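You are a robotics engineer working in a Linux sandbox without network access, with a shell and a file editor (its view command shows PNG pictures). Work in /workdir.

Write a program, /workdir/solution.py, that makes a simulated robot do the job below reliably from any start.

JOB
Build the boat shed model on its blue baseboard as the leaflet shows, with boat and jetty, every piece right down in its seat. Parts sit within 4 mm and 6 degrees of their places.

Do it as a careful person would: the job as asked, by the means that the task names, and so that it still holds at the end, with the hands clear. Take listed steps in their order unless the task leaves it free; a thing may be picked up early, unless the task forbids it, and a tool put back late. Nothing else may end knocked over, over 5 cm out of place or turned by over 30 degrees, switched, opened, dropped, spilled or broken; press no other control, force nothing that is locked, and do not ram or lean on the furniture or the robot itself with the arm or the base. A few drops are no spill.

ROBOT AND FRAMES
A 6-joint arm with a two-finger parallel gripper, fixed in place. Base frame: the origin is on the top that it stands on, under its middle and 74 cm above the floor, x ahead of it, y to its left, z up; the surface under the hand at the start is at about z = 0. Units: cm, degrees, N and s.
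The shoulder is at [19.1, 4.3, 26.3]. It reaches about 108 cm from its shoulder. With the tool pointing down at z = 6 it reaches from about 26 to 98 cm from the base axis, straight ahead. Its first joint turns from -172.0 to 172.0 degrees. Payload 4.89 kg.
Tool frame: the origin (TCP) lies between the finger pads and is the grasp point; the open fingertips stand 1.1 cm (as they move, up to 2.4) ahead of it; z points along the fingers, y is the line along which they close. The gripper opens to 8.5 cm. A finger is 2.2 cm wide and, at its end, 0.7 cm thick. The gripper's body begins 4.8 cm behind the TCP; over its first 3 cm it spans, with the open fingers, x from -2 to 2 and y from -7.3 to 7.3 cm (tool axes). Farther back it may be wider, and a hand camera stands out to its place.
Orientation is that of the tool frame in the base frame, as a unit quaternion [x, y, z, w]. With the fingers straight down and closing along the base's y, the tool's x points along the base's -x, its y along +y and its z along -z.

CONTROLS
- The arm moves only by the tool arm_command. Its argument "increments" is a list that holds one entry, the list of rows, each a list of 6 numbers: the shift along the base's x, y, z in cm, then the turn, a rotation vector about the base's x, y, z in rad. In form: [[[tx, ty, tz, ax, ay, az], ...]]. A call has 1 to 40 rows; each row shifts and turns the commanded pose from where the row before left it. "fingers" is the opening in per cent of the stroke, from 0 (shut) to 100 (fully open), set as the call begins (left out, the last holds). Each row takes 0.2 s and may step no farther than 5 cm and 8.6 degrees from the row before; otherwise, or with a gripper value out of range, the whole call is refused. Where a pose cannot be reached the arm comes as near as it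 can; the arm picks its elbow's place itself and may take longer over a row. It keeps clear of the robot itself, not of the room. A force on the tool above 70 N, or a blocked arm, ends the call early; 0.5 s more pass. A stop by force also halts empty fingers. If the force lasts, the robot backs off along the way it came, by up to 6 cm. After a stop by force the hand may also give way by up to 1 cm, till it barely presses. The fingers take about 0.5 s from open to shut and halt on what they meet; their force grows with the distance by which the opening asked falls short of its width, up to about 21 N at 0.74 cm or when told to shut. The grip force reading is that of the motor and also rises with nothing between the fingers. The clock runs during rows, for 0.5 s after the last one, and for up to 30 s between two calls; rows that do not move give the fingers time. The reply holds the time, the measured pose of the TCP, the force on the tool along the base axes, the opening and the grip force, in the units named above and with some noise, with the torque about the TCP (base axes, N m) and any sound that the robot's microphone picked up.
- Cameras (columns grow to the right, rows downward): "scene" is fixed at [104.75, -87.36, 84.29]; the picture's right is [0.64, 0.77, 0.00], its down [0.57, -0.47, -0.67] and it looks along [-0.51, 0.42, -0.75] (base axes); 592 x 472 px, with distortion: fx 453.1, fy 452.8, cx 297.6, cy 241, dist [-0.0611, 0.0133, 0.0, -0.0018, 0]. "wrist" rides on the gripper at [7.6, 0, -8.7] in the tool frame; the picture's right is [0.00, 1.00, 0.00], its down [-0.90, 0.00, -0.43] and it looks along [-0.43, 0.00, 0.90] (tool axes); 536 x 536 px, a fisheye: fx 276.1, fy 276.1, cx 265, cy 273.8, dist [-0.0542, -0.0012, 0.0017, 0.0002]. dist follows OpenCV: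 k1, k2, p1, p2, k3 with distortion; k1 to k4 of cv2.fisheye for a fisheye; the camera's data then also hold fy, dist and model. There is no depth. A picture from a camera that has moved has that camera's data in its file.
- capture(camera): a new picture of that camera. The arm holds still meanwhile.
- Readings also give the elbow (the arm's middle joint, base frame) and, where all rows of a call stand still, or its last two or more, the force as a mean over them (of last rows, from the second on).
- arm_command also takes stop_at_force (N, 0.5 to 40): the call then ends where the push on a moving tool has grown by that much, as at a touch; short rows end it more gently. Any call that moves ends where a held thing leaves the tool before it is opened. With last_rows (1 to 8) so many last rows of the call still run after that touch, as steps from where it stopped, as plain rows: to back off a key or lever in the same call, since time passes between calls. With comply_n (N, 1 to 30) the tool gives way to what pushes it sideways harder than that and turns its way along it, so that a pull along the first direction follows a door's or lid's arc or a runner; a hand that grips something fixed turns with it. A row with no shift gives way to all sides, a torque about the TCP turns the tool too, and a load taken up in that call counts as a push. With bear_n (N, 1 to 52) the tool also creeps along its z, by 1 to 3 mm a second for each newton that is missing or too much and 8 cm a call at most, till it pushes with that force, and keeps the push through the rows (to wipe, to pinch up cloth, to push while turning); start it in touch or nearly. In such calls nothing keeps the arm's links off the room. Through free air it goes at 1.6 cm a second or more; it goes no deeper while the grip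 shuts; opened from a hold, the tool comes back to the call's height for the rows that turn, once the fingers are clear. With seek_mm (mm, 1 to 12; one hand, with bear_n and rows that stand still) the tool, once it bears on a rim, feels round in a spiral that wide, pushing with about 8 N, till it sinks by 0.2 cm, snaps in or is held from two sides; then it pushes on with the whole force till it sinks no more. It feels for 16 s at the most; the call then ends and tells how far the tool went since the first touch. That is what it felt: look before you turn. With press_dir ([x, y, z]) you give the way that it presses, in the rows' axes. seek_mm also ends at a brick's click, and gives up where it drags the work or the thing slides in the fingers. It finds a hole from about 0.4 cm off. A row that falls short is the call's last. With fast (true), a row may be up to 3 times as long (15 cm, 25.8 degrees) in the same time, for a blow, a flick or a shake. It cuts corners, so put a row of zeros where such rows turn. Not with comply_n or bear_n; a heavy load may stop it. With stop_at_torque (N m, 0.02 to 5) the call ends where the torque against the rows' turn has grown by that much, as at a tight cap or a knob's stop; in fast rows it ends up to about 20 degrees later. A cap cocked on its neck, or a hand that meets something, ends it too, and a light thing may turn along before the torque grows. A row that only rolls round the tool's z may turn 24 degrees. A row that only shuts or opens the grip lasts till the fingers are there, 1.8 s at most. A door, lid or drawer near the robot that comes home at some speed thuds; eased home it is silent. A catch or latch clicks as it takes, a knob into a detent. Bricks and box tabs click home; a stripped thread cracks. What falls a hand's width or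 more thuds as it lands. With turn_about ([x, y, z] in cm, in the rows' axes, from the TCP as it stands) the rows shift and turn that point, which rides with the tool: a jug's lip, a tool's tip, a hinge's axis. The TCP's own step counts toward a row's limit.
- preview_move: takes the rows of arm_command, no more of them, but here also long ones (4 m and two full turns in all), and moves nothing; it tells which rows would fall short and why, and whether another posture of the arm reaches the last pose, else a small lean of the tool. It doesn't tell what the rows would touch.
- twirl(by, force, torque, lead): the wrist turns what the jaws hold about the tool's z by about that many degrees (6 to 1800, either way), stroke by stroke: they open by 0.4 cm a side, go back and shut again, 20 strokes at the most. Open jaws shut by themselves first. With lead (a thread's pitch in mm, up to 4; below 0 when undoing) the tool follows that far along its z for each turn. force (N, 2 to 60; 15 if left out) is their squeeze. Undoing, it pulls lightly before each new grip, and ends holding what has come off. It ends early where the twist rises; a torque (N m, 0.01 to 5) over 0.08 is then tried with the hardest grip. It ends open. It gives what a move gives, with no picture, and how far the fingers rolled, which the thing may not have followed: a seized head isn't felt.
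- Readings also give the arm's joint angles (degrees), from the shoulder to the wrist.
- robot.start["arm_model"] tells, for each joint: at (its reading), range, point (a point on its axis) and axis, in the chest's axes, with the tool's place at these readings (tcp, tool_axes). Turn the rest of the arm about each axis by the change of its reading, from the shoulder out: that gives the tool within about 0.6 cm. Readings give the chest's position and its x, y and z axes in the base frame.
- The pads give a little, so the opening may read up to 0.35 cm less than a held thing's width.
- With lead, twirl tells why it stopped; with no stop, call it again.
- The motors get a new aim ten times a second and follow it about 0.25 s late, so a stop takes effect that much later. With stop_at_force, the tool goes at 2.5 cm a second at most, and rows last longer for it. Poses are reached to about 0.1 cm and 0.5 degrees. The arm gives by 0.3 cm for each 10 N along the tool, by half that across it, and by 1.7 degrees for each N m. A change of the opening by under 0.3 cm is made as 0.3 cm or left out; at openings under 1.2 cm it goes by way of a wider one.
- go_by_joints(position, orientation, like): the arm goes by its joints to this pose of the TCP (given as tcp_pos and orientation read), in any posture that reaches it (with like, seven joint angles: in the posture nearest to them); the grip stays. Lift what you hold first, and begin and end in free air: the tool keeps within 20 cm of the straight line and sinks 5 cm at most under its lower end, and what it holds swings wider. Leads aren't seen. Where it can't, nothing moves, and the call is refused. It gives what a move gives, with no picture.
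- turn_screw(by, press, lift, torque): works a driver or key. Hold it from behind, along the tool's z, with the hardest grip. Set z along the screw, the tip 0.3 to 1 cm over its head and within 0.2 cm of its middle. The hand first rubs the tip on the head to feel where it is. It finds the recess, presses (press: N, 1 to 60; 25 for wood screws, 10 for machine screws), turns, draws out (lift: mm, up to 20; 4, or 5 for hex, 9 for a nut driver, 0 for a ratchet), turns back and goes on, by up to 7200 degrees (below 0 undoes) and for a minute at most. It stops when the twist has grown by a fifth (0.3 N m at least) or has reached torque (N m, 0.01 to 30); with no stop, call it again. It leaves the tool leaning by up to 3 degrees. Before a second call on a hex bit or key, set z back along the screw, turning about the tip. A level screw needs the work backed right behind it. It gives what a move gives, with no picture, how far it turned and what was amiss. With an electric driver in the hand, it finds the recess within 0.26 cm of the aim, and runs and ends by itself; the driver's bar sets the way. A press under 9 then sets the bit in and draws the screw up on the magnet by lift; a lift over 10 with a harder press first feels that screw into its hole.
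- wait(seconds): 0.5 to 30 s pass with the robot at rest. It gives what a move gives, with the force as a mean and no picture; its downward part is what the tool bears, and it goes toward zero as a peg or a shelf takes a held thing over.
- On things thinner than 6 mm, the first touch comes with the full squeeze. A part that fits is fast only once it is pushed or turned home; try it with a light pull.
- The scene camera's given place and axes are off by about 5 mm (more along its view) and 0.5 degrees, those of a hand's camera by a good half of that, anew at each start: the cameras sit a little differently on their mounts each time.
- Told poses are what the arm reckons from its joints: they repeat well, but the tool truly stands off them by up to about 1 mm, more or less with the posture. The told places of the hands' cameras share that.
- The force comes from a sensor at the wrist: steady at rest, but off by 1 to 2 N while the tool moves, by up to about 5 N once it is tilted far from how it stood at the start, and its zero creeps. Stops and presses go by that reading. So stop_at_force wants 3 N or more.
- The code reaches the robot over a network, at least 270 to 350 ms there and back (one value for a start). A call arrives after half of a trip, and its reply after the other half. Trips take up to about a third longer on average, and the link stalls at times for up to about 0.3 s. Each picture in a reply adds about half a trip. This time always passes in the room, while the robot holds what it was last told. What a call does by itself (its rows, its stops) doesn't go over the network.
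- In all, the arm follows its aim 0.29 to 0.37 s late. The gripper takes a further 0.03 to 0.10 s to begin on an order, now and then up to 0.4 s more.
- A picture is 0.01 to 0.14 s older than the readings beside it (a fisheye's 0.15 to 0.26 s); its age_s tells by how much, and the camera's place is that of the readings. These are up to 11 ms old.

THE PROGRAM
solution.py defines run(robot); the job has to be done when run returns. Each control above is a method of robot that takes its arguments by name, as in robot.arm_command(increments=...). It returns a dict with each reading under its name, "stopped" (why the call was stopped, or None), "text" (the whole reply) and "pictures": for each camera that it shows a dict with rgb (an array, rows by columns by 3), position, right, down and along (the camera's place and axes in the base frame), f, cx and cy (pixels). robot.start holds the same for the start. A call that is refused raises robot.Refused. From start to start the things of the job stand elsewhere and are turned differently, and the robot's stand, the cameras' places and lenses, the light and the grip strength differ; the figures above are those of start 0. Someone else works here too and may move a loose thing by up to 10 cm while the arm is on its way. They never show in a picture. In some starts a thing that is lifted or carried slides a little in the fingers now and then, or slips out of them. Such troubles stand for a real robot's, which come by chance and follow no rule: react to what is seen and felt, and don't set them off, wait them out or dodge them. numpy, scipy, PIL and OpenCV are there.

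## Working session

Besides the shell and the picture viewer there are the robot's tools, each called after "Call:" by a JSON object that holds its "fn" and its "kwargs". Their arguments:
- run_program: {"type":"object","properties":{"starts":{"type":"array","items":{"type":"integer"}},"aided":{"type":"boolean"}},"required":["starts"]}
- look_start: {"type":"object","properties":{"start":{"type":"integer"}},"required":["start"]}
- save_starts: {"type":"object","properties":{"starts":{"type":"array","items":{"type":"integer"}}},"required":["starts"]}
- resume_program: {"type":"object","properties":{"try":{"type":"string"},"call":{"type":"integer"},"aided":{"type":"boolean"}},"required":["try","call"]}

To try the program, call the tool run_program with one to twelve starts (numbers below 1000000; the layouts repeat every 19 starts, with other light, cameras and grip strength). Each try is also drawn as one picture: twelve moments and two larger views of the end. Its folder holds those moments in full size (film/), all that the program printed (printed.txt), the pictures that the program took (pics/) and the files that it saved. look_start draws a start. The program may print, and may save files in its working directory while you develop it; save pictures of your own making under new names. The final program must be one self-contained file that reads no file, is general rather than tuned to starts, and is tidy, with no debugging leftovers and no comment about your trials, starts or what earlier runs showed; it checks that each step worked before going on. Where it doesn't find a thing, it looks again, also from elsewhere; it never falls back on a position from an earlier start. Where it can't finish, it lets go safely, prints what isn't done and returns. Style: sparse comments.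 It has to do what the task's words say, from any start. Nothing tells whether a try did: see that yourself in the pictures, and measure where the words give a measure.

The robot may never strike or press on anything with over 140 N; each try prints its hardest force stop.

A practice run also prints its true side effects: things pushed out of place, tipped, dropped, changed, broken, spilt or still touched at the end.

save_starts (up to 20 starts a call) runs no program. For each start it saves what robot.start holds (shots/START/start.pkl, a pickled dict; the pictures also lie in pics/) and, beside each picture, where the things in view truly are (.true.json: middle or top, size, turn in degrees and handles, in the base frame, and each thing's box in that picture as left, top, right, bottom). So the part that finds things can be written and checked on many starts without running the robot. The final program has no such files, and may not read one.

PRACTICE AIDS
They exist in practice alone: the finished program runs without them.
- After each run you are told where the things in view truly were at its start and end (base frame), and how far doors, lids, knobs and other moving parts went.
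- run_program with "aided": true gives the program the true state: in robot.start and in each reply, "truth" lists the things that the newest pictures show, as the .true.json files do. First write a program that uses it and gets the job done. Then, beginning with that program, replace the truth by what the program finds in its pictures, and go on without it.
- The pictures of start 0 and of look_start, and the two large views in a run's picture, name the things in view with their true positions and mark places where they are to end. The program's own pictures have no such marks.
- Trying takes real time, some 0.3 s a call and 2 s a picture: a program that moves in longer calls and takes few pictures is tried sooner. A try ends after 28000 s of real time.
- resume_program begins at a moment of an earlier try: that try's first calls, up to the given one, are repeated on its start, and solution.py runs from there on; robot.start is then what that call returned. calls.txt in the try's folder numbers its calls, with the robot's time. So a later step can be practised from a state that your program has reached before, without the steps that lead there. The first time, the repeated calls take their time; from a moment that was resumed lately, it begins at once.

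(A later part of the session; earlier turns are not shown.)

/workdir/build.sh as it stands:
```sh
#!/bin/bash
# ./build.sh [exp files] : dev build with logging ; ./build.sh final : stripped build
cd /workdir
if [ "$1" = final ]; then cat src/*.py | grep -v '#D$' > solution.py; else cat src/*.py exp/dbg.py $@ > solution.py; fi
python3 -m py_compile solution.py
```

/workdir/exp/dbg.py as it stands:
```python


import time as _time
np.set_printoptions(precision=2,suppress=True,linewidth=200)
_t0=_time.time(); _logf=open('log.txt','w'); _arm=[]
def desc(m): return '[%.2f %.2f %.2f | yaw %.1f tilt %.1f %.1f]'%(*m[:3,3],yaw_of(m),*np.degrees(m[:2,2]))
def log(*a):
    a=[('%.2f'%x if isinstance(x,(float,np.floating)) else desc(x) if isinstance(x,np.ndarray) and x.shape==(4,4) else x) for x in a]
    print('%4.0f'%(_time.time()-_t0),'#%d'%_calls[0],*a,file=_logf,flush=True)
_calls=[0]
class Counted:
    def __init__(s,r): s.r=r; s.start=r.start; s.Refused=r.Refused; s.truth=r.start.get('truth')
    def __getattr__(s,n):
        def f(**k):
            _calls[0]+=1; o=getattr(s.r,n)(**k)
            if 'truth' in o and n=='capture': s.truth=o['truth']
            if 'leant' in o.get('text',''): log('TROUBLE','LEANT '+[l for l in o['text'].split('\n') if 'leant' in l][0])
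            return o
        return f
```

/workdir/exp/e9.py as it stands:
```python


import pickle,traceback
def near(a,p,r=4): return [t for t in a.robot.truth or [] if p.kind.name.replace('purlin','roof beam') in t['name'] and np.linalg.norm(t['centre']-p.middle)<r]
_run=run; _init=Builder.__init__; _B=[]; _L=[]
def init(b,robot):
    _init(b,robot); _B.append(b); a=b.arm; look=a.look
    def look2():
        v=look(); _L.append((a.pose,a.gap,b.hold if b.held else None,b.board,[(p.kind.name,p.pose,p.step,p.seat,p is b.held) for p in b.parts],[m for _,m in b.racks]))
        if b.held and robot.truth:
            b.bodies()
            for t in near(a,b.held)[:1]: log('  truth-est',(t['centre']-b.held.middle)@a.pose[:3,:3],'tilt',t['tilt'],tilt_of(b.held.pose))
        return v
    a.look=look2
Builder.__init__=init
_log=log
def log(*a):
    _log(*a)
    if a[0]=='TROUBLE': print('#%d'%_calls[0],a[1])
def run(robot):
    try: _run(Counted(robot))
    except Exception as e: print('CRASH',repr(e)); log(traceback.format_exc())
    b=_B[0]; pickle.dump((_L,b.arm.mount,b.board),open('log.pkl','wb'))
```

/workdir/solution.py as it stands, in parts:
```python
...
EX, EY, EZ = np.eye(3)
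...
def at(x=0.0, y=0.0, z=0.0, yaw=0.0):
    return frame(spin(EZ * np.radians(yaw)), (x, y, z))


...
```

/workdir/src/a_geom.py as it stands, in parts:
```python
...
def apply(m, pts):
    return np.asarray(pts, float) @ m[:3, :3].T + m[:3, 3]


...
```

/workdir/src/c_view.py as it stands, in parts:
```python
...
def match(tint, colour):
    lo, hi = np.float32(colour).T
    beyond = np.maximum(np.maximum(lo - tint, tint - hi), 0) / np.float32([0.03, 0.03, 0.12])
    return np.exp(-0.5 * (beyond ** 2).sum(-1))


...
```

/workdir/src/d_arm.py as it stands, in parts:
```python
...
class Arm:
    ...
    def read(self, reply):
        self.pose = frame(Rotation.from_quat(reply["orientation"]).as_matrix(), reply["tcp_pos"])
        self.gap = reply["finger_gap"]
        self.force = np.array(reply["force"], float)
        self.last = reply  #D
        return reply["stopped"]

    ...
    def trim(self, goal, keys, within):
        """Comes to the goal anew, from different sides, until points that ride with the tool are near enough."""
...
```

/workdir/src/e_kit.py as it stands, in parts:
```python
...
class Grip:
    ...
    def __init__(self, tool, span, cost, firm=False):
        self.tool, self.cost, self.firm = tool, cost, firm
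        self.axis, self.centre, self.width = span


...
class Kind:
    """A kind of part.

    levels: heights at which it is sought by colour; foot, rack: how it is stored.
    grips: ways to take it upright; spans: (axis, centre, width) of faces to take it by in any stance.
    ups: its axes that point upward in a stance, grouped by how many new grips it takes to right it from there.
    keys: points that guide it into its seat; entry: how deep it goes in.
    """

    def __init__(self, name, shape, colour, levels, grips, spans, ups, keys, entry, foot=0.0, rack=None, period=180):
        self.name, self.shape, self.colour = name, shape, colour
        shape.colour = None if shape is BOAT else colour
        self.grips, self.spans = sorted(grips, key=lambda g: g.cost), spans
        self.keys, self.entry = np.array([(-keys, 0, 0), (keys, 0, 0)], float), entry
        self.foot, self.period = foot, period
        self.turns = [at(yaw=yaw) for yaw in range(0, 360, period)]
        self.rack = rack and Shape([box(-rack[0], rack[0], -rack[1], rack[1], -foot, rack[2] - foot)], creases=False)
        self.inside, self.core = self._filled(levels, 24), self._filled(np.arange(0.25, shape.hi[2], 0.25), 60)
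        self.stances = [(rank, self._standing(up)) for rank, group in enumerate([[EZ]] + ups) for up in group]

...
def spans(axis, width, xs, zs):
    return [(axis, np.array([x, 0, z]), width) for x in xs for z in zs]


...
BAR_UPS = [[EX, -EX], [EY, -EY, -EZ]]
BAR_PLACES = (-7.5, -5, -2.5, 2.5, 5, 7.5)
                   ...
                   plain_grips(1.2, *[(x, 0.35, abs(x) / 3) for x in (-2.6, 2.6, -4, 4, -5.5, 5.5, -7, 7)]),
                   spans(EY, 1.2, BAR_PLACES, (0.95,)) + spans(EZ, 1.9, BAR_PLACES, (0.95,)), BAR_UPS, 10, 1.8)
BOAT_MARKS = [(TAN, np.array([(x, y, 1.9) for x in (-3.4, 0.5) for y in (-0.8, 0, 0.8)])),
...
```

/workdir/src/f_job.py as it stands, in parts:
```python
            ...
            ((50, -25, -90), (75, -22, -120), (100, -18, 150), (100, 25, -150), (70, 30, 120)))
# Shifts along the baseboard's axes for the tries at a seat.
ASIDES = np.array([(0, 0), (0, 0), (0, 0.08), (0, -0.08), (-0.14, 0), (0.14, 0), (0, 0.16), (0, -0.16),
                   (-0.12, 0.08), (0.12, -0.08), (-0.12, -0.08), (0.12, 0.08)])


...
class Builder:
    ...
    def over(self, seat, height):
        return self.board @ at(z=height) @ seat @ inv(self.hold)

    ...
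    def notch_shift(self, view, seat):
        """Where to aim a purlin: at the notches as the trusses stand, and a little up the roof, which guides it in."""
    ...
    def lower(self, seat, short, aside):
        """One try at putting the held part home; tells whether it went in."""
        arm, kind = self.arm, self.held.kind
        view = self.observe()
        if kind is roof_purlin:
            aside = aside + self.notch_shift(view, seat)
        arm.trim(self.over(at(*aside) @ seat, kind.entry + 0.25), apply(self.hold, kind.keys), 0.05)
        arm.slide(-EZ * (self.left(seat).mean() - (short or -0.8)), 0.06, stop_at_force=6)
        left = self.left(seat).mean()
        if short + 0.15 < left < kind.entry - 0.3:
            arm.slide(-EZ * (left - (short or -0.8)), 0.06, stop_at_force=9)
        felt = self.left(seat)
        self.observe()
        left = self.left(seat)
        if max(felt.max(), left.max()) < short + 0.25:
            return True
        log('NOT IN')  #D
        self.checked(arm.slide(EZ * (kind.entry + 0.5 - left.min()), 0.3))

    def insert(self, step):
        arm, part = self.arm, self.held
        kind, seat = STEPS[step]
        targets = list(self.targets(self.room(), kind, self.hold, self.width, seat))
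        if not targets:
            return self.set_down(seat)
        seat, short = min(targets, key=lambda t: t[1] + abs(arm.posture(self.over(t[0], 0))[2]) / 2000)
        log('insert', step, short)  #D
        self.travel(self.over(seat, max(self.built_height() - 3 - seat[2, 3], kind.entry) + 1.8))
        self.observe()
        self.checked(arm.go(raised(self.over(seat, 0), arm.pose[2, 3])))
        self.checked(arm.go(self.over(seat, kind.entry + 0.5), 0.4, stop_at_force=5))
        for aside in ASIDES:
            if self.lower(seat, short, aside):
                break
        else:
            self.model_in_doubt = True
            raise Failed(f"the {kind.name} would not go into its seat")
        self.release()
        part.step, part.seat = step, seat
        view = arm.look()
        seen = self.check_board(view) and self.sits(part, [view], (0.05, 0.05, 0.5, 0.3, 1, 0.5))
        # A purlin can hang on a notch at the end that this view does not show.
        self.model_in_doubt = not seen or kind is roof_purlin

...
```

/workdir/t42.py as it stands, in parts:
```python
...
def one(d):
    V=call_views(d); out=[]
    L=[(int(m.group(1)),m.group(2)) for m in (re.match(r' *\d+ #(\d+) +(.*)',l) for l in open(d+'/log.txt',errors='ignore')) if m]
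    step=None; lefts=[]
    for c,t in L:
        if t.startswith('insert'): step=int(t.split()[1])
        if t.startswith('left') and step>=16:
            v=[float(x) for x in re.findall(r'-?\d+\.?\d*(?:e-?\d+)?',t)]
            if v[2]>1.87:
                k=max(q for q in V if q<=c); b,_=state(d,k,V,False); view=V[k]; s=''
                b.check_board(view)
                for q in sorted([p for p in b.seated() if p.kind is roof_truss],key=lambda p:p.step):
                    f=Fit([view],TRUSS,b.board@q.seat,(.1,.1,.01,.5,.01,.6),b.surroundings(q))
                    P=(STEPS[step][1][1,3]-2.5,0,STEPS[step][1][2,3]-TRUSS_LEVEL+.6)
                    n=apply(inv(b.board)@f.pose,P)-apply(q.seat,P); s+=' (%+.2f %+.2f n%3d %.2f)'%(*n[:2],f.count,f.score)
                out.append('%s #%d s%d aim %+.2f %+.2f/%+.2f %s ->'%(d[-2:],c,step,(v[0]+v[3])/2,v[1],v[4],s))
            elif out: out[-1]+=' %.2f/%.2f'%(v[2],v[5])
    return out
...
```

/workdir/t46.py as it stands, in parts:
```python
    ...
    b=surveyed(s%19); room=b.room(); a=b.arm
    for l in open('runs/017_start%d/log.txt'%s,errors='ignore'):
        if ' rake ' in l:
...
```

```bash
cd /workdir && python3 - <<'E'
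def sub(f,a,b,n=1):
    s=open(f).read(); assert s.count(a)==n,(f,a,s.count(a)); open(f,'w').write(s.replace(a,b))
f='src/f_job.py'
sub(f,'''# Shifts along the baseboard's axes for the tries at a seat.
ASIDES = np.array([(0, 0), (0, 0), (0, 0.08), (0, -0.08), (-0.14, 0), (0.14, 0), (0, 0.16), (0, -0.16),
                   (-0.12, 0.08), (0.12, -0.08), (-0.12, -0.08), (0.12, 0.08)])
''','''# The tries at a seat, in steps of a kind's two probes.
TRIES = np.array([(0, 0), (0, 0), (1, 0), (-1, 0), (0, 1), (0, -1), (2, 0), (-2, 0), (1, 1), (-1, -1), (1, -1), (-1, 1)])
''')
sub(f,'for aside in ASIDES:','for aside in TRIES @ kind.probes:')
sub(f,'''        if kind is roof_purlin:
            aside = aside + self.notch_shift(view, seat)
        arm.trim(self.over(at(*aside) @ seat, kind.entry + 0.25), apply(self.hold, kind.keys), 0.05)
''','''        aim = (at(*self.notch_shift(view, seat)) @ seat if kind is roof_purlin else seat) @ at(*aside)
        arm.trim(self.over(aim, kind.entry + 0.25), apply(self.hold, kind.keys), 0.05)
''')
f='src/e_kit.py'
sub(f,'''    keys: points that guide it into its seat; entry: how deep it goes in.
''','''    keys: points that guide it into its seat; entry: how deep it goes in; probes: shifts to try where it does not.
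''')
sub(f,'''    def __init__(self, name, shape, colour, levels, grips, spans, ups, keys, entry, foot=0.0, rack=None, period=180):
''','''    def __init__(self, name, shape, colour, levels, grips, spans, ups, keys, entry, foot=0.0, rack=None, period=180,
                 probes=((0.14, 0), (0, 0.14))):
''')
sub(f,'self.foot, self.period = foot, period','self.foot, self.period, self.probes = foot, period, probes')
sub(f,'''spans(EZ, 1.9, BAR_PLACES, (0.95,)), BAR_UPS, 10, 1.8)''','''spans(EZ, 1.9, BAR_PLACES, (0.95,)), BAR_UPS, 10, 1.8,
                   probes=((0, 0.08), (0.14, 0)))''')
import re,glob,collections
S=collections.defaultdict(list)
for d in sorted(glob.glob('runs/017*')):
    L=[]
    for l in open(d+'/log.txt',errors='ignore'):
        m=re.match(r' *\d+ #(\d+) +(.*)',l)
        if not m: continue
        t=m.group(2)
        if t.startswith('insert'): step,short=int(t.split()[1]),float(t.split()[2]); L=[]
        if t.startswith('left'):
            v=[float(x) for x in re.findall(r'-?\d+\.?\d*(?:e-?\d+)?',t)]; L.append(max(v[2],v[5])-short)
        if t.startswith('sits') and L: S[step].append((round(L[-2],2),round(L[-1],2))); L=[]
for k,v in sorted(S.items()): print(k,'pre',min(a for a,b in v),max(a for a,b in v),'post',min(b for a,b in v),max(b for a,b in v))
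E
```

```text
0 pre -0.02 0.08 post -0.01 0.05
1 pre 0.03 0.09 post 0.05 0.1
2 pre 0.02 0.09 post -0.01 0.05
3 pre 0.02 0.1 post 0.01 0.08
4 pre -0.1 0.1 post 0.0 0.04
5 pre -0.03 0.08 post -0.08 0.05
6 pre -0.01 0.14 post 0.03 0.17
7 pre -0.03 0.11 post 0.0 0.17
8 pre -0.03 0.1 post -0.04 0.12
9 pre 0.02 0.14 post 0.06 0.16
10 pre 0.02 0.15 post 0.06 0.17
11 pre -0.01 0.1 post -0.03 0.05
12 pre -0.01 0.09 post -0.03 0.03
13 pre 0.04 0.11 post 0.04 0.09
14 pre 0.03 0.1 post 0.03 0.07
15 pre 0.03 0.08 post 0.02 0.08
16 pre -0.02 0.37 post -0.2 0.24
17 pre -0.06 0.19 post -0.03 0.24
18 pre -0.07 0.53 post -0.02 0.45
```

```bash
cd /workdir && ./build.sh exp/e9.py
```

```text
(no output)
```

Call:
{"fn": "run_program", "kwargs": {"starts": [57,58,62,63,64,65,69,70,71,73,74,75], "aided": true}}

```text
start 57: the program ran to its end; ended at 1304 s after 597 calls; force stops 0; side effects: none; picture: runs/022_start57/film.png
truly, at the start (base frame, cm): boat shed baseboard middle [35.9, -50.8, 1.9], turned 128.0 degrees; model post middle [52.6, -75.0, 6.2], turned 135.0 degrees; model post middle [49.2, -71.7, 6.2], turned 135.0 degrees; model post middle [45.9, -68.4, 6.2], turned 135.0 degrees; model post middle [56.0, -71.6, 6.2], turned 135.0 degrees; model post middle [52.6, -68.3, 6.2], turned 135.0 degrees; model post middle [49.3, -65.0, 6.2], turned 135.0 degrees; model window wall middle [65.8, -55.1, 4.7], turned 135.0 degrees; model window wall middle [62.2, -58.7, 4.7], turned 135.0 degrees; model door wall middle [58.7, -62.2, 4.7], turned 135.0 degrees; model rowing boat middle [57.1, -81.1, 1.2], turned 32.0 degrees; model jetty middle [68.8, -73.6, 1.9], turned -7.0 degrees; model wall beam middle [51.6, -33.8, 0.6], turned 132.0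 degrees; model wall beam middle [47.8, -36.8, 0.6], turned 132.0 degrees; model roof truss middle [19.5, -35.0, 3.8], turned 135.0 degrees; model roof truss middle [15.6, -31.1, 3.8], turned 135.0 degrees
truly, at the end (base frame, cm): boat shed baseboard middle [35.9, -50.8, 1.9], turned 128.0 degrees; model post middle [44.8, -56.6, 6.8], turned 38.0 degrees; model post middle [29.2, -56.0, 6.8], turned 128.0 degrees; model post middle [38.7, -48.7, 6.8], turned -142.0 degrees; model post middle [23.0, -48.1, 6.8], turned 128.0 degrees; model post middle [35.3, -63.9, 6.8], turned 128.0 degrees; model window wall middle [26.1, -52.0, 6.0], turned 128.0 degrees; model window wall middle [32.2, -60.0, 6.0], turned 128.0 degrees; model door wall middle [40.0, -60.2, 6.0], turned 38.0 degrees; model rowing boat middle [31.8, -49.7, 4.2], turned 128.0 degrees; model jetty middle [37.9, -41.4, 2.9], turned 128.0 degrees; model wall beam middle [38.7, -48.7, 11.1], turned 128.0 degrees; model wall beam middle [29.1, -56.0, 11.1], turned 128.0 degrees; model roof truss middle [40.0, -60.3, 15.0], turned 127.0 degrees; model roof truss middle [33.9, -52.3, 15.0], turned 128.0 degrees; model roof truss middle [27.8, -44.4, 15.0], turned 127.0 degrees
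#499 the purlin slipped out of the fingers
#535 the purlin is not where it was
The boat shed is built.

start 58: the program ran to its end; ended at 1242 s after 585 calls; force stops 0; side effects: none; picture: runs/022_start58/film.png
truly, at the start (base frame, cm): boat shed baseboard middle [35.3, -51.2, 1.9], turned 137.0 degrees; model post middle [52.6, -75.0, 6.2], turned 135.0 degrees; model post middle [49.2, -71.7, 6.2], turned 135.0 degrees; model post middle [45.9, -68.4, 6.2], turned 135.0 degrees; model post middle [56.0, -71.6, 6.2], turned 135.0 degrees; model post middle [52.6, -68.3, 6.2], turned 135.0 degrees; model post middle [49.3, -65.0, 6.2], turned 135.0 degrees; model window wall middle [65.8, -55.1, 4.7], turned 135.0 degrees; model window wall middle [62.2, -58.7, 4.7], turned 135.0 degrees; model door wall middle [58.7, -62.2, 4.7], turned 135.0 degrees; model rowing boat middle [55.3, -86.8, 1.2], turned -51.0 degrees; model jetty middle [69.7, -81.9, 1.9], turned -99.0 degrees; model wall beam middle [56.2, -40.5, 0.6], turned 138.0 degrees; model wall beam middle [43.3, -37.8, 0.6], turned 126.0 degrees; model roof truss middle [19.5, -35.0, 3.8], turned 135.0 degrees; model roof truss middle [15.6, -31.1, 3.8], turned 135.0 degrees
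truly, at the end (base frame, cm): boat shed baseboard middle [35.3, -51.2, 1.9], turned 137.0 degrees; model post middle [30.4, -41.8, 6.8], turned 137.0 degrees; model post middle [45.0, -55.5, 6.8], turned 47.0 degrees; model post middle [29.4, -57.4, 6.8], turned 137.0 degrees; model post middle [37.7, -48.6, 6.8], turned 137.0 degrees; model post middle [22.2, -50.5, 6.8], turned 137.0 degrees; model window wall middle [25.8, -53.9, 6.0], turned 137.0 degrees; model window wall middle [33.1, -60.8, 6.0], turned 137.0 degrees; model door wall middle [40.8, -59.8, 6.0], turned 47.0 degrees; model rowing boat middle [31.0, -50.6, 4.2], turned 137.0 degrees; model jetty middle [35.9, -41.6, 2.9], turned -43.0 degrees; model wall beam middle [37.7, -48.7, 11.1], turned 137.0 degrees; model wall beam middle [29.4, -57.4, 11.1], turned 137.0 degrees; model roof truss middle [40.8, -59.9, 15.0], turned 137.0 degrees; model roof truss middle [33.5, -53.0, 15.0], turned 137.0 degrees; model roof truss middle [26.3, -46.2, 15.0], turned 137.0 degrees
#532 the purlin is not where it was
The boat shed is built.

start 62: the program ran to its end; ended at 1309 s after 603 calls; force stops 0; side effects: none; picture: runs/022_start62/film.png
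truly, at the start (base frame, cm): boat shed baseboard middle [32.2, -48.2, 1.9], turned 132.0 degrees; model post middle [52.6, -75.0, 6.2], turned 135.0 degrees; model post middle [49.2, -71.7, 6.2], turned 135.0 degrees; model post middle [45.9, -68.4, 6.2], turned 135.0 degrees; model post middle [56.0, -71.6, 6.2], turned 135.0 degrees; model post middle [52.6, -68.3, 6.2], turned 135.0 degrees; model post middle [49.3, -65.0, 6.2], turned 135.0 degrees; model window wall middle [65.8, -55.1, 4.7], turned 135.0 degrees; model window wall middle [62.2, -58.7, 4.7], turned 135.0 degrees; model door wall middle [58.7, -62.2, 4.7], turned 135.0 degrees; model rowing boat middle [60.6, -87.6, 1.2], turned -148.0 degrees; model jetty middle [77.3, -65.2, 1.9], turned 59.0 degrees; model wall beam middle [56.5, -41.1, 0.6], turned 136.0 degrees; model wall beam middle [49.7, -41.3, 0.6], turned 129.0 degrees; model roof truss middle [19.5, -35.0, 3.8], turned 135.0 degrees; model roof truss middle [15.6, -31.1, 3.8], turned 135.0 degrees
truly, at the end (base frame, cm): boat shed baseboard middle [32.2, -48.2, 1.9], turned 132.0 degrees; model post middle [28.0, -38.4, 6.8], turned 133.0 degrees; model post middle [41.5, -53.2, 6.8], turned 42.0 degrees; model post middle [34.8, -45.8, 6.8], turned 133.0 degrees; model window wall middle [22.5, -50.2, 6.0], turned 133.0 degrees; model door wall middle [37.1, -57.2, 6.0], turned 43.0 degrees; model rowing boat middle [28.0, -47.4, 4.2], turned 133.0 degrees; model jetty middle [33.5, -38.6, 2.9], turned 133.0 degrees; model wall beam middle [34.8, -45.8, 11.1], turned 132.0 degrees; model wall beam middle [25.9, -53.9, 11.1], turned 132.0 degrees; model roof truss middle [37.1, -57.3, 15.0], turned 133.0 degrees; model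 roof truss middle [30.3, -49.9, 15.0], turned 133.0 degrees; model roof truss middle [23.6, -42.5, 15.0], turned 133.0 degrees; model roof beam middle [33.7, -46.8, 15.2], turned -47.0 degrees; model roof beam middle [30.3, -49.9, 18.0], turned -48.0 degrees; model roof beam middle [27.0, -53.0, 15.2], turned -48.0 degrees
#85 the boat was drawn nearer
The boat shed is built.

start 63: the program ran to its end; ended at 1204 s after 581 calls; force stops 0; side effects: none; picture: runs/022_start63/film.png
truly, at the start (base frame, cm): boat shed baseboard middle [38.0, -50.8, 1.9], turned 131.0 degrees; model post middle [52.5, -75.0, 6.2], turned 135.0 degrees; model post middle [49.2, -71.7, 6.2], turned 135.0 degrees; model post middle [45.9, -68.4, 6.2], turned 135.0 degrees; model post middle [55.9, -71.6, 6.2], turned 135.0 degrees; model post middle [52.6, -68.3, 6.2], turned 135.0 degrees; model post middle [49.3, -65.0, 6.2], turned 135.0 degrees; model window wall middle [65.8, -55.2, 4.7], turned 135.0 degrees; model window wall middle [62.2, -58.7, 4.7], turned 135.0 degrees; model door wall middle [58.7, -62.2, 4.7], turned 135.0 degrees; model rowing boat middle [49.8, -84.6, 1.2], turned -29.0 degrees; model jetty middle [70.3, -71.6, 1.9], turned -131.0 degrees; model wall beam middle [48.8, -38.4, 0.6], turned 129.0 degrees; model wall beam middle [46.7, -24.6, 0.6], turned 136.0 degrees; model roof truss middle [19.4, -35.0, 3.8], turned 135.0 degrees; model roof truss middle [15.6, -31.1, 3.8], turned 135.0 degrees
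truly, at the end (base frame, cm): boat shed baseboard middle [38.0, -50.8, 1.9], turned 131.0 degrees; model post middle [34.1, -40.9, 6.8], turned 131.0 degrees; model post middle [47.1, -56.1, 6.8], turned 41.0 degrees; model post middle [31.5, -56.3, 6.8], turned 131.0 degrees; model post middle [40.6, -48.5, 6.8], turned -139.0 degrees; model post middle [25.0, -48.8, 6.8], turned 131.0 degrees; model post middle [38.0, -64.0, 6.8], turned 131.0 degrees; model window wall middle [28.2, -52.5, 6.0], turned 131.0 degrees; model window wall middle [34.8, -60.2, 6.0], turned 131.0 degrees; model door wall middle [42.6, -60.0, 6.0], turned 41.0 degrees; model rowing boat middle [33.8, -49.9, 4.2], turned 130.0 degrees; model jetty middle [39.5, -41.3, 2.9], turned -49.0 degrees; model wall beam middle [31.5, -56.4, 11.1], turned 131.0 degrees; model wall beam middle [40.6, -48.6, 11.1], turned 131.0 degrees; model roof truss middle [42.6, -60.1, 15.0], turned 131.0 degrees; model roof truss middle [36.1, -52.5, 15.0], turned 131.0 degrees
#86 the boat slipped out of the fingers
The boat shed is built.

start 64: the program ran to its end; ended at 536 s after 213 calls; force stops 0; side effects: none; picture: runs/022_start64/film.png
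truly, at the start (base frame, cm): boat shed baseboard middle [34.1, -50.4, 1.9], turned 140.0 degrees; model post middle [52.6, -75.0, 6.2], turned 135.0 degrees; model post middle [49.2, -71.7, 6.2], turned 135.0 degrees; model post middle [45.9, -68.4, 6.2], turned 135.0 degrees; model post middle [56.0, -71.6, 6.2], turned 135.0 degrees; model post middle [52.6, -68.3, 6.2], turned 135.0 degrees; model post middle [49.3, -65.0, 6.2], turned 135.0 degrees; model window wall middle [65.8, -55.1, 4.7], turned 135.0 degrees; model window wall middle [62.2, -58.7, 4.7], turned 135.0 degrees; model door wall middle [58.7, -62.2, 4.7], turned 135.0 degrees; model rowing boat middle [61.0, -88.6, 1.2], turned -120.0 degrees; model jetty middle [79.3, -74.4, 1.9], turned 111.0 degrees; model wall beam middle [65.5, -45.6, 0.6], turned -36.0 degrees; model wall beam middle [44.1, -36.5, 0.6], turned -36.0 degrees; model roof truss middle [19.5, -35.0, 3.8], turned 135.0 degrees; model roof truss middle [15.6, -31.1, 3.8], turned 135.0 degrees
truly, at the end (base frame, cm): boat shed baseboard middle [34.1, -50.4, 1.9], turned 140.0 degrees; model post middle [52.6, -75.0, 6.2], turned 135.0 degrees; model post middle [49.2, -71.7, 6.2], turned 135.0 degrees; model post middle [45.9, -68.4, 6.2], turned 135.0 degrees; model post middle [56.0, -71.6, 6.2], turned 135.0 degrees; model post middle [52.6, -68.3, 6.2], turned 135.0 degrees; model post middle [49.3, -65.0, 6.2], turned 135.0 degrees; model window wall middle [65.8, -55.1, 4.7], turned 135.0 degrees; model window wall middle [62.2, -58.7, 4.7], turned 135.0 degrees; model door wall middle [58.7, -62.2, 4.7], turned 135.0 degrees; model rowing boat middle [61.0, -88.6, 1.2], turned -120.0 degrees; model jetty middle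 [83.7, -66.5, 1.9], turned 112.0 degrees; model wall beam middle [65.5, -45.6, 0.6], turned -36.0 degrees; model wall beam middle [44.1, -36.5, 0.6], turned -36.0 degrees; model roof truss middle [19.5, -35.0, 3.8], turned 135.0 degrees; model roof truss middle [15.6, -31.1, 3.8], turned 135.0 degrees
#48 the jetty slipped out of the fingers
Stopped: no jetty was found.
Not in place: jetty (1), boat (1), door wall (1), window wall (2), post (6), beam (2), truss (3), purlin (3)

start 65: the program ran to its end; ended at 1170 s after 558 calls; force stops 0; side effects: none; picture: runs/022_start65/film.png
truly, at the start (base frame, cm): boat shed baseboard middle [34.6, -49.6, 1.9], turned 130.0 degrees; model post middle [52.6, -75.0, 6.2], turned 135.0 degrees; model post middle [49.2, -71.7, 6.2], turned 135.0 degrees; model post middle [45.9, -68.4, 6.2], turned 135.0 degrees; model post middle [56.0, -71.6, 6.2], turned 135.0 degrees; model post middle [52.6, -68.3, 6.2], turned 135.0 degrees; model post middle [49.3, -65.0, 6.2], turned 135.0 degrees; model window wall middle [65.8, -55.1, 4.7], turned 135.0 degrees; model window wall middle [62.2, -58.7, 4.7], turned 135.0 degrees; model door wall middle [58.7, -62.2, 4.7], turned 135.0 degrees; model rowing boat middle [35.1, -83.6, 1.2], turned -113.0 degrees; model jetty middle [72.6, -67.7, 1.9], turned -180.0 degrees; model wall beam middle [49.0, -30.1, 0.6], turned 133.0 degrees; model wall beam middle [46.0, -36.9, 0.6], turned 140.0 degrees; model roof truss middle [19.5, -35.0, 3.8], turned 135.0 degrees; model roof truss middle [15.6, -31.1, 3.8], turned 135.0 degrees
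truly, at the end (base frame, cm): boat shed baseboard middle [34.6, -49.6, 1.9], turned 130.0 degrees; model post middle [30.8, -39.7, 6.8], turned 130.0 degrees; model post middle [43.8, -54.9, 6.8], turned 40.0 degrees; model post middle [28.1, -55.1, 6.8], turned 130.0 degrees; model post middle [37.3, -47.3, 6.8], turned 130.0 degrees; model post middle [21.7, -47.5, 6.8], turned 130.0 degrees; model post middle [34.6, -62.7, 6.8], turned 131.0 degrees; model window wall middle [24.9, -51.3, 6.0], turned 131.0 degrees; model window wall middle [31.4, -58.9, 6.0], turned 130.0 degrees; model door wall middle [39.2, -58.9, 6.0], turned 40.0 degrees; model rowing boat middle [30.4, -48.6, 4.2], turned 130.0 degrees; model jetty middle [36.2, -40.1, 2.9], turned 131.0 degrees; model wall beam middle [37.3, -47.4, 11.1], turned 130.0 degrees; model wall beam middle [28.1, -55.2, 11.1], turned 130.0 degrees; model roof truss middle [39.2, -58.8, 15.0], turned 130.0 degrees; model roof truss middle [32.7, -51.2, 15.0], turned 130.0 degrees
The boat shed is built.

start 69: the program ran to its end; ended at 1175 s after 554 calls; force stops 0; side effects: none; picture: runs/022_start69/film.png
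truly, at the start (base frame, cm): boat shed baseboard middle [37.0, -51.2, 1.9], turned 124.0 degrees; model post middle [52.6, -75.0, 6.2], turned 135.0 degrees; model post middle [49.2, -71.7, 6.2], turned 135.0 degrees; model post middle [45.9, -68.4, 6.2], turned 135.0 degrees; model post middle [56.0, -71.6, 6.2], turned 135.0 degrees; model post middle [52.6, -68.3, 6.2], turned 135.0 degrees; model post middle [49.3, -65.0, 6.2], turned 135.0 degrees; model window wall middle [65.8, -55.1, 4.7], turned 135.0 degrees; model window wall middle [62.2, -58.7, 4.7], turned 135.0 degrees; model door wall middle [58.7, -62.2, 4.7], turned 135.0 degrees; model rowing boat middle [65.6, -76.8, 1.2], turned -142.0 degrees; model jetty middle [80.4, -75.3, 1.9], turned -104.0 degrees; model wall beam middle [52.5, -34.7, 0.6], turned 135.0 degrees; model wall beam middle [46.7, -34.7, 0.6], turned 138.0 degrees; model roof truss middle [19.5, -35.0, 3.8], turned 135.0 degrees; model roof truss middle [15.6, -31.1, 3.8], turned 135.0 degrees
truly, at the end (base frame, cm): boat shed baseboard middle [37.0, -51.2, 1.9], turned 124.0 degrees; model post middle [34.4, -40.9, 6.8], turned 124.0 degrees; model post middle [45.5, -57.6, 6.8], turned 34.0 degrees; model post middle [29.9, -55.9, 6.8], turned 124.0 degrees; model post middle [39.9, -49.2, 6.8], turned -146.0 degrees; model post middle [24.4, -47.6, 6.8], turned -56.0 degrees; model post middle [35.5, -64.2, 6.8], turned 124.0 degrees; model window wall middle [27.2, -51.8, 6.0], turned 124.0 degrees; model window wall middle [32.7, -60.1, 6.0], turned 124.0 degrees; model door wall middle [40.5, -60.9, 6.0], turned 34.0 degrees; model rowing boat middle [33.0, -49.7, 4.2], turned 123.0 degrees; model jetty middle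 [39.7, -41.9, 2.9], turned -56.0 degrees; model wall beam middle [39.9, -49.3, 11.1], turned 124.0 degrees; model wall beam middle [30.0, -55.9, 11.1], turned 124.0 degrees; model roof truss middle [40.5, -60.9, 15.0], turned 124.0 degrees; model roof truss middle [35.0, -52.6, 15.0], turned 124.0 degrees
The boat shed is built.

start 70: the program ran to its end; ended at 1294 s after 600 calls; force stops 0; side effects: none; picture: runs/022_start70/film.png
truly, at the start (base frame, cm): boat shed baseboard middle [38.8, -50.7, 1.9], turned 132.0 degrees; model post middle [52.6, -75.0, 6.2], turned 135.0 degrees; model post middle [49.2, -71.7, 6.2], turned 135.0 degrees; model post middle [45.9, -68.4, 6.2], turned 135.0 degrees; model post middle [56.0, -71.6, 6.2], turned 135.0 degrees; model post middle [52.6, -68.3, 6.2], turned 135.0 degrees; model post middle [49.3, -65.0, 6.2], turned 135.0 degrees; model window wall middle [65.8, -55.1, 4.7], turned 135.0 degrees; model window wall middle [62.2, -58.7, 4.7], turned 135.0 degrees; model door wall middle [58.7, -62.2, 4.7], turned 135.0 degrees; model rowing boat middle [67.4, -83.2, 1.2], turned 55.0 degrees; model jetty middle [74.4, -69.0, 1.9], turned 124.0 degrees; model wall beam middle [51.0, -34.0, 0.6], turned 129.0 degrees; model wall beam middle [47.1, -37.7, 0.6], turned 135.0 degrees; model roof truss middle [19.5, -35.0, 3.8], turned 135.0 degrees; model roof truss middle [15.6, -31.1, 3.8], turned 135.0 degrees
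truly, at the end (base frame, cm): boat shed baseboard middle [38.8, -50.7, 1.9], turned 132.0 degrees; model post middle [32.5, -56.3, 6.8], turned 132.0 degrees; model post middle [25.9, -48.9, 6.8], turned -48.0 degrees; model post middle [39.2, -63.8, 6.8], turned 132.0 degrees; model window wall middle [29.2, -52.6, 6.0], turned 132.0 degrees; model window wall middle [35.8, -60.1, 6.0], turned 132.0 degrees; model door wall middle [43.6, -59.8, 6.0], turned 41.0 degrees; model rowing boat middle [34.7, -49.8, 4.2], turned 132.0 degrees; model jetty middle [40.3, -41.1, 2.9], turned 132.0 degrees; model wall beam middle [41.4, -48.4, 11.1], turned 132.0 degrees; model wall beam middle [32.5, -56.4, 11.1], turned 132.0 degrees; model roof truss middle [43.6, -59.8, 15.0], turned 132.0 degrees; model roof truss middle [36.9, -52.4, 15.0], turned 132.0 degrees; model roof truss middle [30.3, -44.9, 15.0], turned 132.0 degrees; model roof beam middle [36.9, -52.4, 18.0], turned -48.0 degrees; model roof beam middle [33.6, -55.4, 15.2], turned -48.0 degrees
#92 the boat was drawn nearer
The boat shed is built.

start 71: the program ran to its end; ended at 1330 s after 625 calls; force stops 0; side effects: none; picture: runs/022_start71/film.png
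truly, at the start (base frame, cm): boat shed baseboard middle [38.6, -50.5, 1.9], turned 135.0 degrees; model post middle [52.5, -75.0, 6.2], turned 135.0 degrees; model post middle [49.2, -71.7, 6.2], turned 135.0 degrees; model post middle [45.9, -68.4, 6.2], turned 135.0 degrees; model post middle [55.9, -71.6, 6.2], turned 135.0 degrees; model post middle [52.6, -68.3, 6.2], turned 135.0 degrees; model post middle [49.3, -65.0, 6.2], turned 135.0 degrees; model window wall middle [65.8, -55.2, 4.7], turned 135.0 degrees; model window wall middle [62.2, -58.7, 4.7], turned 135.0 degrees; model door wall middle [58.7, -62.2, 4.7], turned 135.0 degrees; model rowing boat middle [63.9, -82.7, 1.2], turned 107.0 degrees; model jetty middle [73.7, -76.3, 1.9], turned -14.0 degrees; model wall beam middle [52.5, -37.1, 0.6], turned 131.0 degrees; model wall beam middle [45.8, -37.1, 0.6], turned 135.0 degrees; model roof truss middle [19.4, -35.0, 3.8], turned 135.0 degrees; model roof truss middle [15.6, -31.1, 3.8], turned 135.0 degrees
truly, at the end (base frame, cm): boat shed baseboard middle [38.6, -50.5, 1.9], turned 135.0 degrees; model post middle [33.9, -41.0, 6.8], turned 135.0 degrees; model post middle [32.6, -56.6, 6.8], turned 135.0 degrees; model post middle [41.1, -48.0, 6.8], turned -135.0 degrees; model post middle [25.5, -49.6, 6.8], turned 135.0 degrees; model window wall middle [29.1, -53.1, 6.0], turned 135.0 degrees; model window wall middle [36.2, -60.1, 6.0], turned 135.0 degrees; model door wall middle [44.0, -59.3, 6.0], turned 45.0 degrees; model rowing boat middle [34.4, -49.9, 4.2], turned 135.0 degrees; model jetty middle [39.4, -40.9, 2.9], turned 135.0 degrees; model wall beam middle [32.6, -56.6, 11.1], turned 135.0 degrees; model wall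 beam middle [41.0, -48.1, 11.1], turned 135.0 degrees; model roof truss middle [43.9, -59.4, 15.0], turned 135.0 degrees; model roof truss middle [36.8, -52.4, 15.0], turned 135.0 degrees; model roof truss middle [29.7, -45.3, 15.0], turned 135.0 degrees; model roof beam middle [36.9, -52.4, 18.0], turned -45.0 degrees
#325 the beam slipped out of the fingers
The boat shed is built.

start 73: the program ran to its end; ended at 1362 s after 600 calls; force stops 0; side effects: none; picture: runs/022_start73/film.png
truly, at the start (base frame, cm): boat shed baseboard middle [34.5, -50.2, 1.9], turned 143.0 degrees; model post middle [52.6, -75.0, 6.2], turned 135.0 degrees; model post middle [49.2, -71.7, 6.2], turned 135.0 degrees; model post middle [45.9, -68.4, 6.2], turned 135.0 degrees; model post middle [56.0, -71.6, 6.2], turned 135.0 degrees; model post middle [52.6, -68.3, 6.2], turned 135.0 degrees; model post middle [49.3, -65.0, 6.2], turned 135.0 degrees; model window wall middle [65.8, -55.1, 4.7], turned 135.0 degrees; model window wall middle [62.2, -58.7, 4.7], turned 135.0 degrees; model door wall middle [58.7, -62.2, 4.7], turned 135.0 degrees; model rowing boat middle [67.7, -82.8, 1.2], turned -147.0 degrees; model jetty middle [71.9, -68.4, 1.9], turned 46.0 degrees; model wall beam middle [50.8, -32.9, 0.6], turned 131.0 degrees; model wall beam middle [45.9, -37.4, 0.6], turned 144.0 degrees; model roof truss middle [19.5, -35.0, 3.8], turned 135.0 degrees; model roof truss middle [15.6, -31.1, 3.8], turned 135.0 degrees
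truly, at the end (base frame, cm): boat shed baseboard middle [34.5, -50.2, 1.9], turned 143.0 degrees; model post middle [28.6, -41.3, 6.8], turned 143.0 degrees; model post middle [44.6, -53.5, 6.8], turned 53.0 degrees; model post middle [29.3, -57.0, 6.8], turned 143.0 degrees; model post middle [36.6, -47.4, 6.8], turned 143.0 degrees; model post middle [21.3, -50.9, 6.8], turned 143.0 degrees; model window wall middle [25.4, -53.9, 6.0], turned 143.0 degrees; model window wall middle [33.3, -60.0, 6.0], turned 143.0 degrees; model door wall middle [40.9, -58.2, 6.0], turned 53.0 degrees; model rowing boat middle [30.2, -50.1, 4.2], turned 143.0 degrees; model jetty middle [34.0, -40.5, 2.9], turned 143.0 degrees; model wall beam middle [36.6, -47.4, 11.1], turned 143.0 degrees; model wall beam middle [29.3, -57.0, 11.1], turned 143.0 degrees; model roof truss middle [40.9, -58.2, 15.0], turned 143.0 degrees; model roof truss middle [33.0, -52.2, 15.0], turned 143.0 degrees; model roof truss middle [25.0, -46.2, 15.0], turned 143.0 degrees
#84 the boat was drawn nearer
#290 the post slipped out of the fingers
The boat shed is built.

start 74: the program ran to its end; ended at 597 s after 204 calls; force stops 0; side effects: none; picture: runs/022_start74/film.png
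truly, at the start (base frame, cm): boat shed baseboard middle [34.7, -49.0, 1.9], turned 138.0 degrees; model post middle [52.6, -75.0, 6.2], turned 135.0 degrees; model post middle [49.2, -71.7, 6.2], turned 135.0 degrees; model post middle [45.9, -68.4, 6.2], turned 135.0 degrees; model post middle [56.0, -71.6, 6.2], turned 135.0 degrees; model post middle [52.6, -68.3, 6.2], turned 135.0 degrees; model post middle [49.3, -65.0, 6.2], turned 135.0 degrees; model window wall middle [65.8, -55.1, 4.7], turned 135.0 degrees; model window wall middle [62.2, -58.7, 4.7], turned 135.0 degrees; model door wall middle [58.7, -62.2, 4.7], turned 135.0 degrees; model rowing boat middle [55.4, -89.1, 1.2], turned 92.0 degrees; model jetty middle [69.4, -77.8, 1.9], turned -167.0 degrees; model wall beam middle [57.1, -39.1, 0.6], turned -32.0 degrees; model wall beam middle [45.0, -38.2, 0.6], turned 127.0 degrees; model roof truss middle [19.5, -35.0, 3.8], turned 135.0 degrees; model roof truss middle [15.6, -31.1, 3.8], turned 135.0 degrees
truly, at the end (base frame, cm): boat shed baseboard middle [34.7, -49.0, 1.9], turned 138.0 degrees; model post middle [52.6, -75.0, 6.2], turned 135.0 degrees; model post middle [49.2, -71.7, 6.2], turned 135.0 degrees; model post middle [45.9, -68.4, 6.2], turned 135.0 degrees; model post middle [56.0, -71.6, 6.2], turned 135.0 degrees; model post middle [52.6, -68.3, 6.2], turned 135.0 degrees; model post middle [49.3, -65.0, 6.2], turned 135.0 degrees; model window wall middle [65.8, -55.1, 4.7], turned 135.0 degrees; model window wall middle [62.2, -58.7, 4.7], turned 135.0 degrees; model door wall middle [58.7, -62.2, 4.7], turned 135.0 degrees; model rowing boat middle [55.4, -89.1, 1.2], turned 92.0 degrees; model jetty middle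 [74.2, -85.3, 1.9], turned -167.0 degrees; model wall beam middle [57.1, -39.1, 0.6], turned -32.0 degrees; model wall beam middle [45.0, -38.2, 0.6], turned 127.0 degrees; model roof truss middle [19.5, -35.0, 3.8], turned 135.0 degrees; model roof truss middle [15.6, -31.1, 3.8], turned 135.0 degrees
#42 the jetty is not where it was
#58 the jetty lies where the hand cannot take it
#74 the jetty lies where the hand cannot take it
#90 the jetty lies where the hand cannot take it
#106 the jetty lies where the hand cannot take it
#122 the jetty lies where the hand cannot take it
#138 the jetty lies where the hand cannot take it
#154 the jetty lies where the hand cannot take it
#170 the jetty lies where the hand cannot take it
#186 the jetty lies where the hand cannot take it
#202 the jetty lies where the hand cannot take it
Stopped: the jetty lies where the hand cannot take it.
Not in place: jetty (1), boat (1), door wall (1), window wall (2), post (6), beam (2), truss (3), purlin (3)

start 75: the program ran to its end; ended at 1324 s after 621 calls; force stops 0; side effects: none; picture: runs/022_start75/film.png
truly, at the start (base frame, cm): boat shed baseboard middle [35.1, -50.7, 1.9], turned 127.0 degrees; model post middle [52.6, -75.0, 6.2], turned 135.0 degrees; model post middle [49.2, -71.7, 6.2], turned 135.0 degrees; model post middle [45.9, -68.4, 6.2], turned 135.0 degrees; model post middle [56.0, -71.6, 6.2], turned 135.0 degrees; model post middle [52.6, -68.3, 6.2], turned 135.0 degrees; model post middle [49.3, -65.0, 6.2], turned 135.0 degrees; model window wall middle [65.8, -55.1, 4.7], turned 135.0 degrees; model window wall middle [62.2, -58.7, 4.7], turned 135.0 degrees; model door wall middle [58.7, -62.2, 4.7], turned 135.0 degrees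; model rowing boat middle [45.6, -88.0, 1.2], turned -174.0 degrees; model jetty middle [68.5, -74.5, 1.9], turned 177.0 degrees; model wall beam middle [54.7, -40.5, 0.6], turned 135.0 degrees; model wall beam middle [45.3, -38.1, 0.6], turned 127.0 degrees; model roof truss middle [19.5, -35.0, 3.8], turned 135.0 degrees; model roof truss middle [15.6, -31.1, 3.8], turned 135.0 degrees
truly, at the end (base frame, cm): boat shed baseboard middle [35.1, -50.7, 1.9], turned 127.0 degrees; model post middle [31.8, -40.7, 6.8], turned 127.0 degrees; model post middle [43.9, -56.6, 6.8], turned 37.0 degrees; model post middle [28.3, -55.9, 6.8], turned 128.0 degrees; model post middle [37.9, -48.6, 6.8], turned 128.0 degrees; model post middle [22.3, -48.0, 6.8], turned 127.0 degrees; model post middle [34.4, -63.9, 6.8], turned 127.0 degrees; model window wall middle [25.3, -51.9, 6.0], turned 127.0 degrees; model window wall middle [31.3, -59.9, 6.0], turned 127.0 degrees; model door wall middle [39.2, -60.2, 6.0], turned 37.0 degrees; model rowing boat middle [31.0, -49.6, 4.2], turned 127.0 degrees; model jetty middle [37.2, -41.3, 2.9], turned -52.0 degrees; model wall beam middle [37.9, -48.7, 11.1], turned 127.0 degrees; model wall beam middle [28.4, -55.9, 11.1], turned 128.0 degrees; model roof truss middle [39.2, -60.2, 15.0], turned 127.0 degrees; model roof truss middle [33.1, -52.3, 15.0], turned 127.0 degrees
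#51 LEANT the forearm leant on something, up to 12 N
#52 LEANT the forearm leant on something, up to 10 N
#53 LEANT the forearm leant on something, up to 10 N
#501 the purlin is not where it was
The boat shed is built.
```

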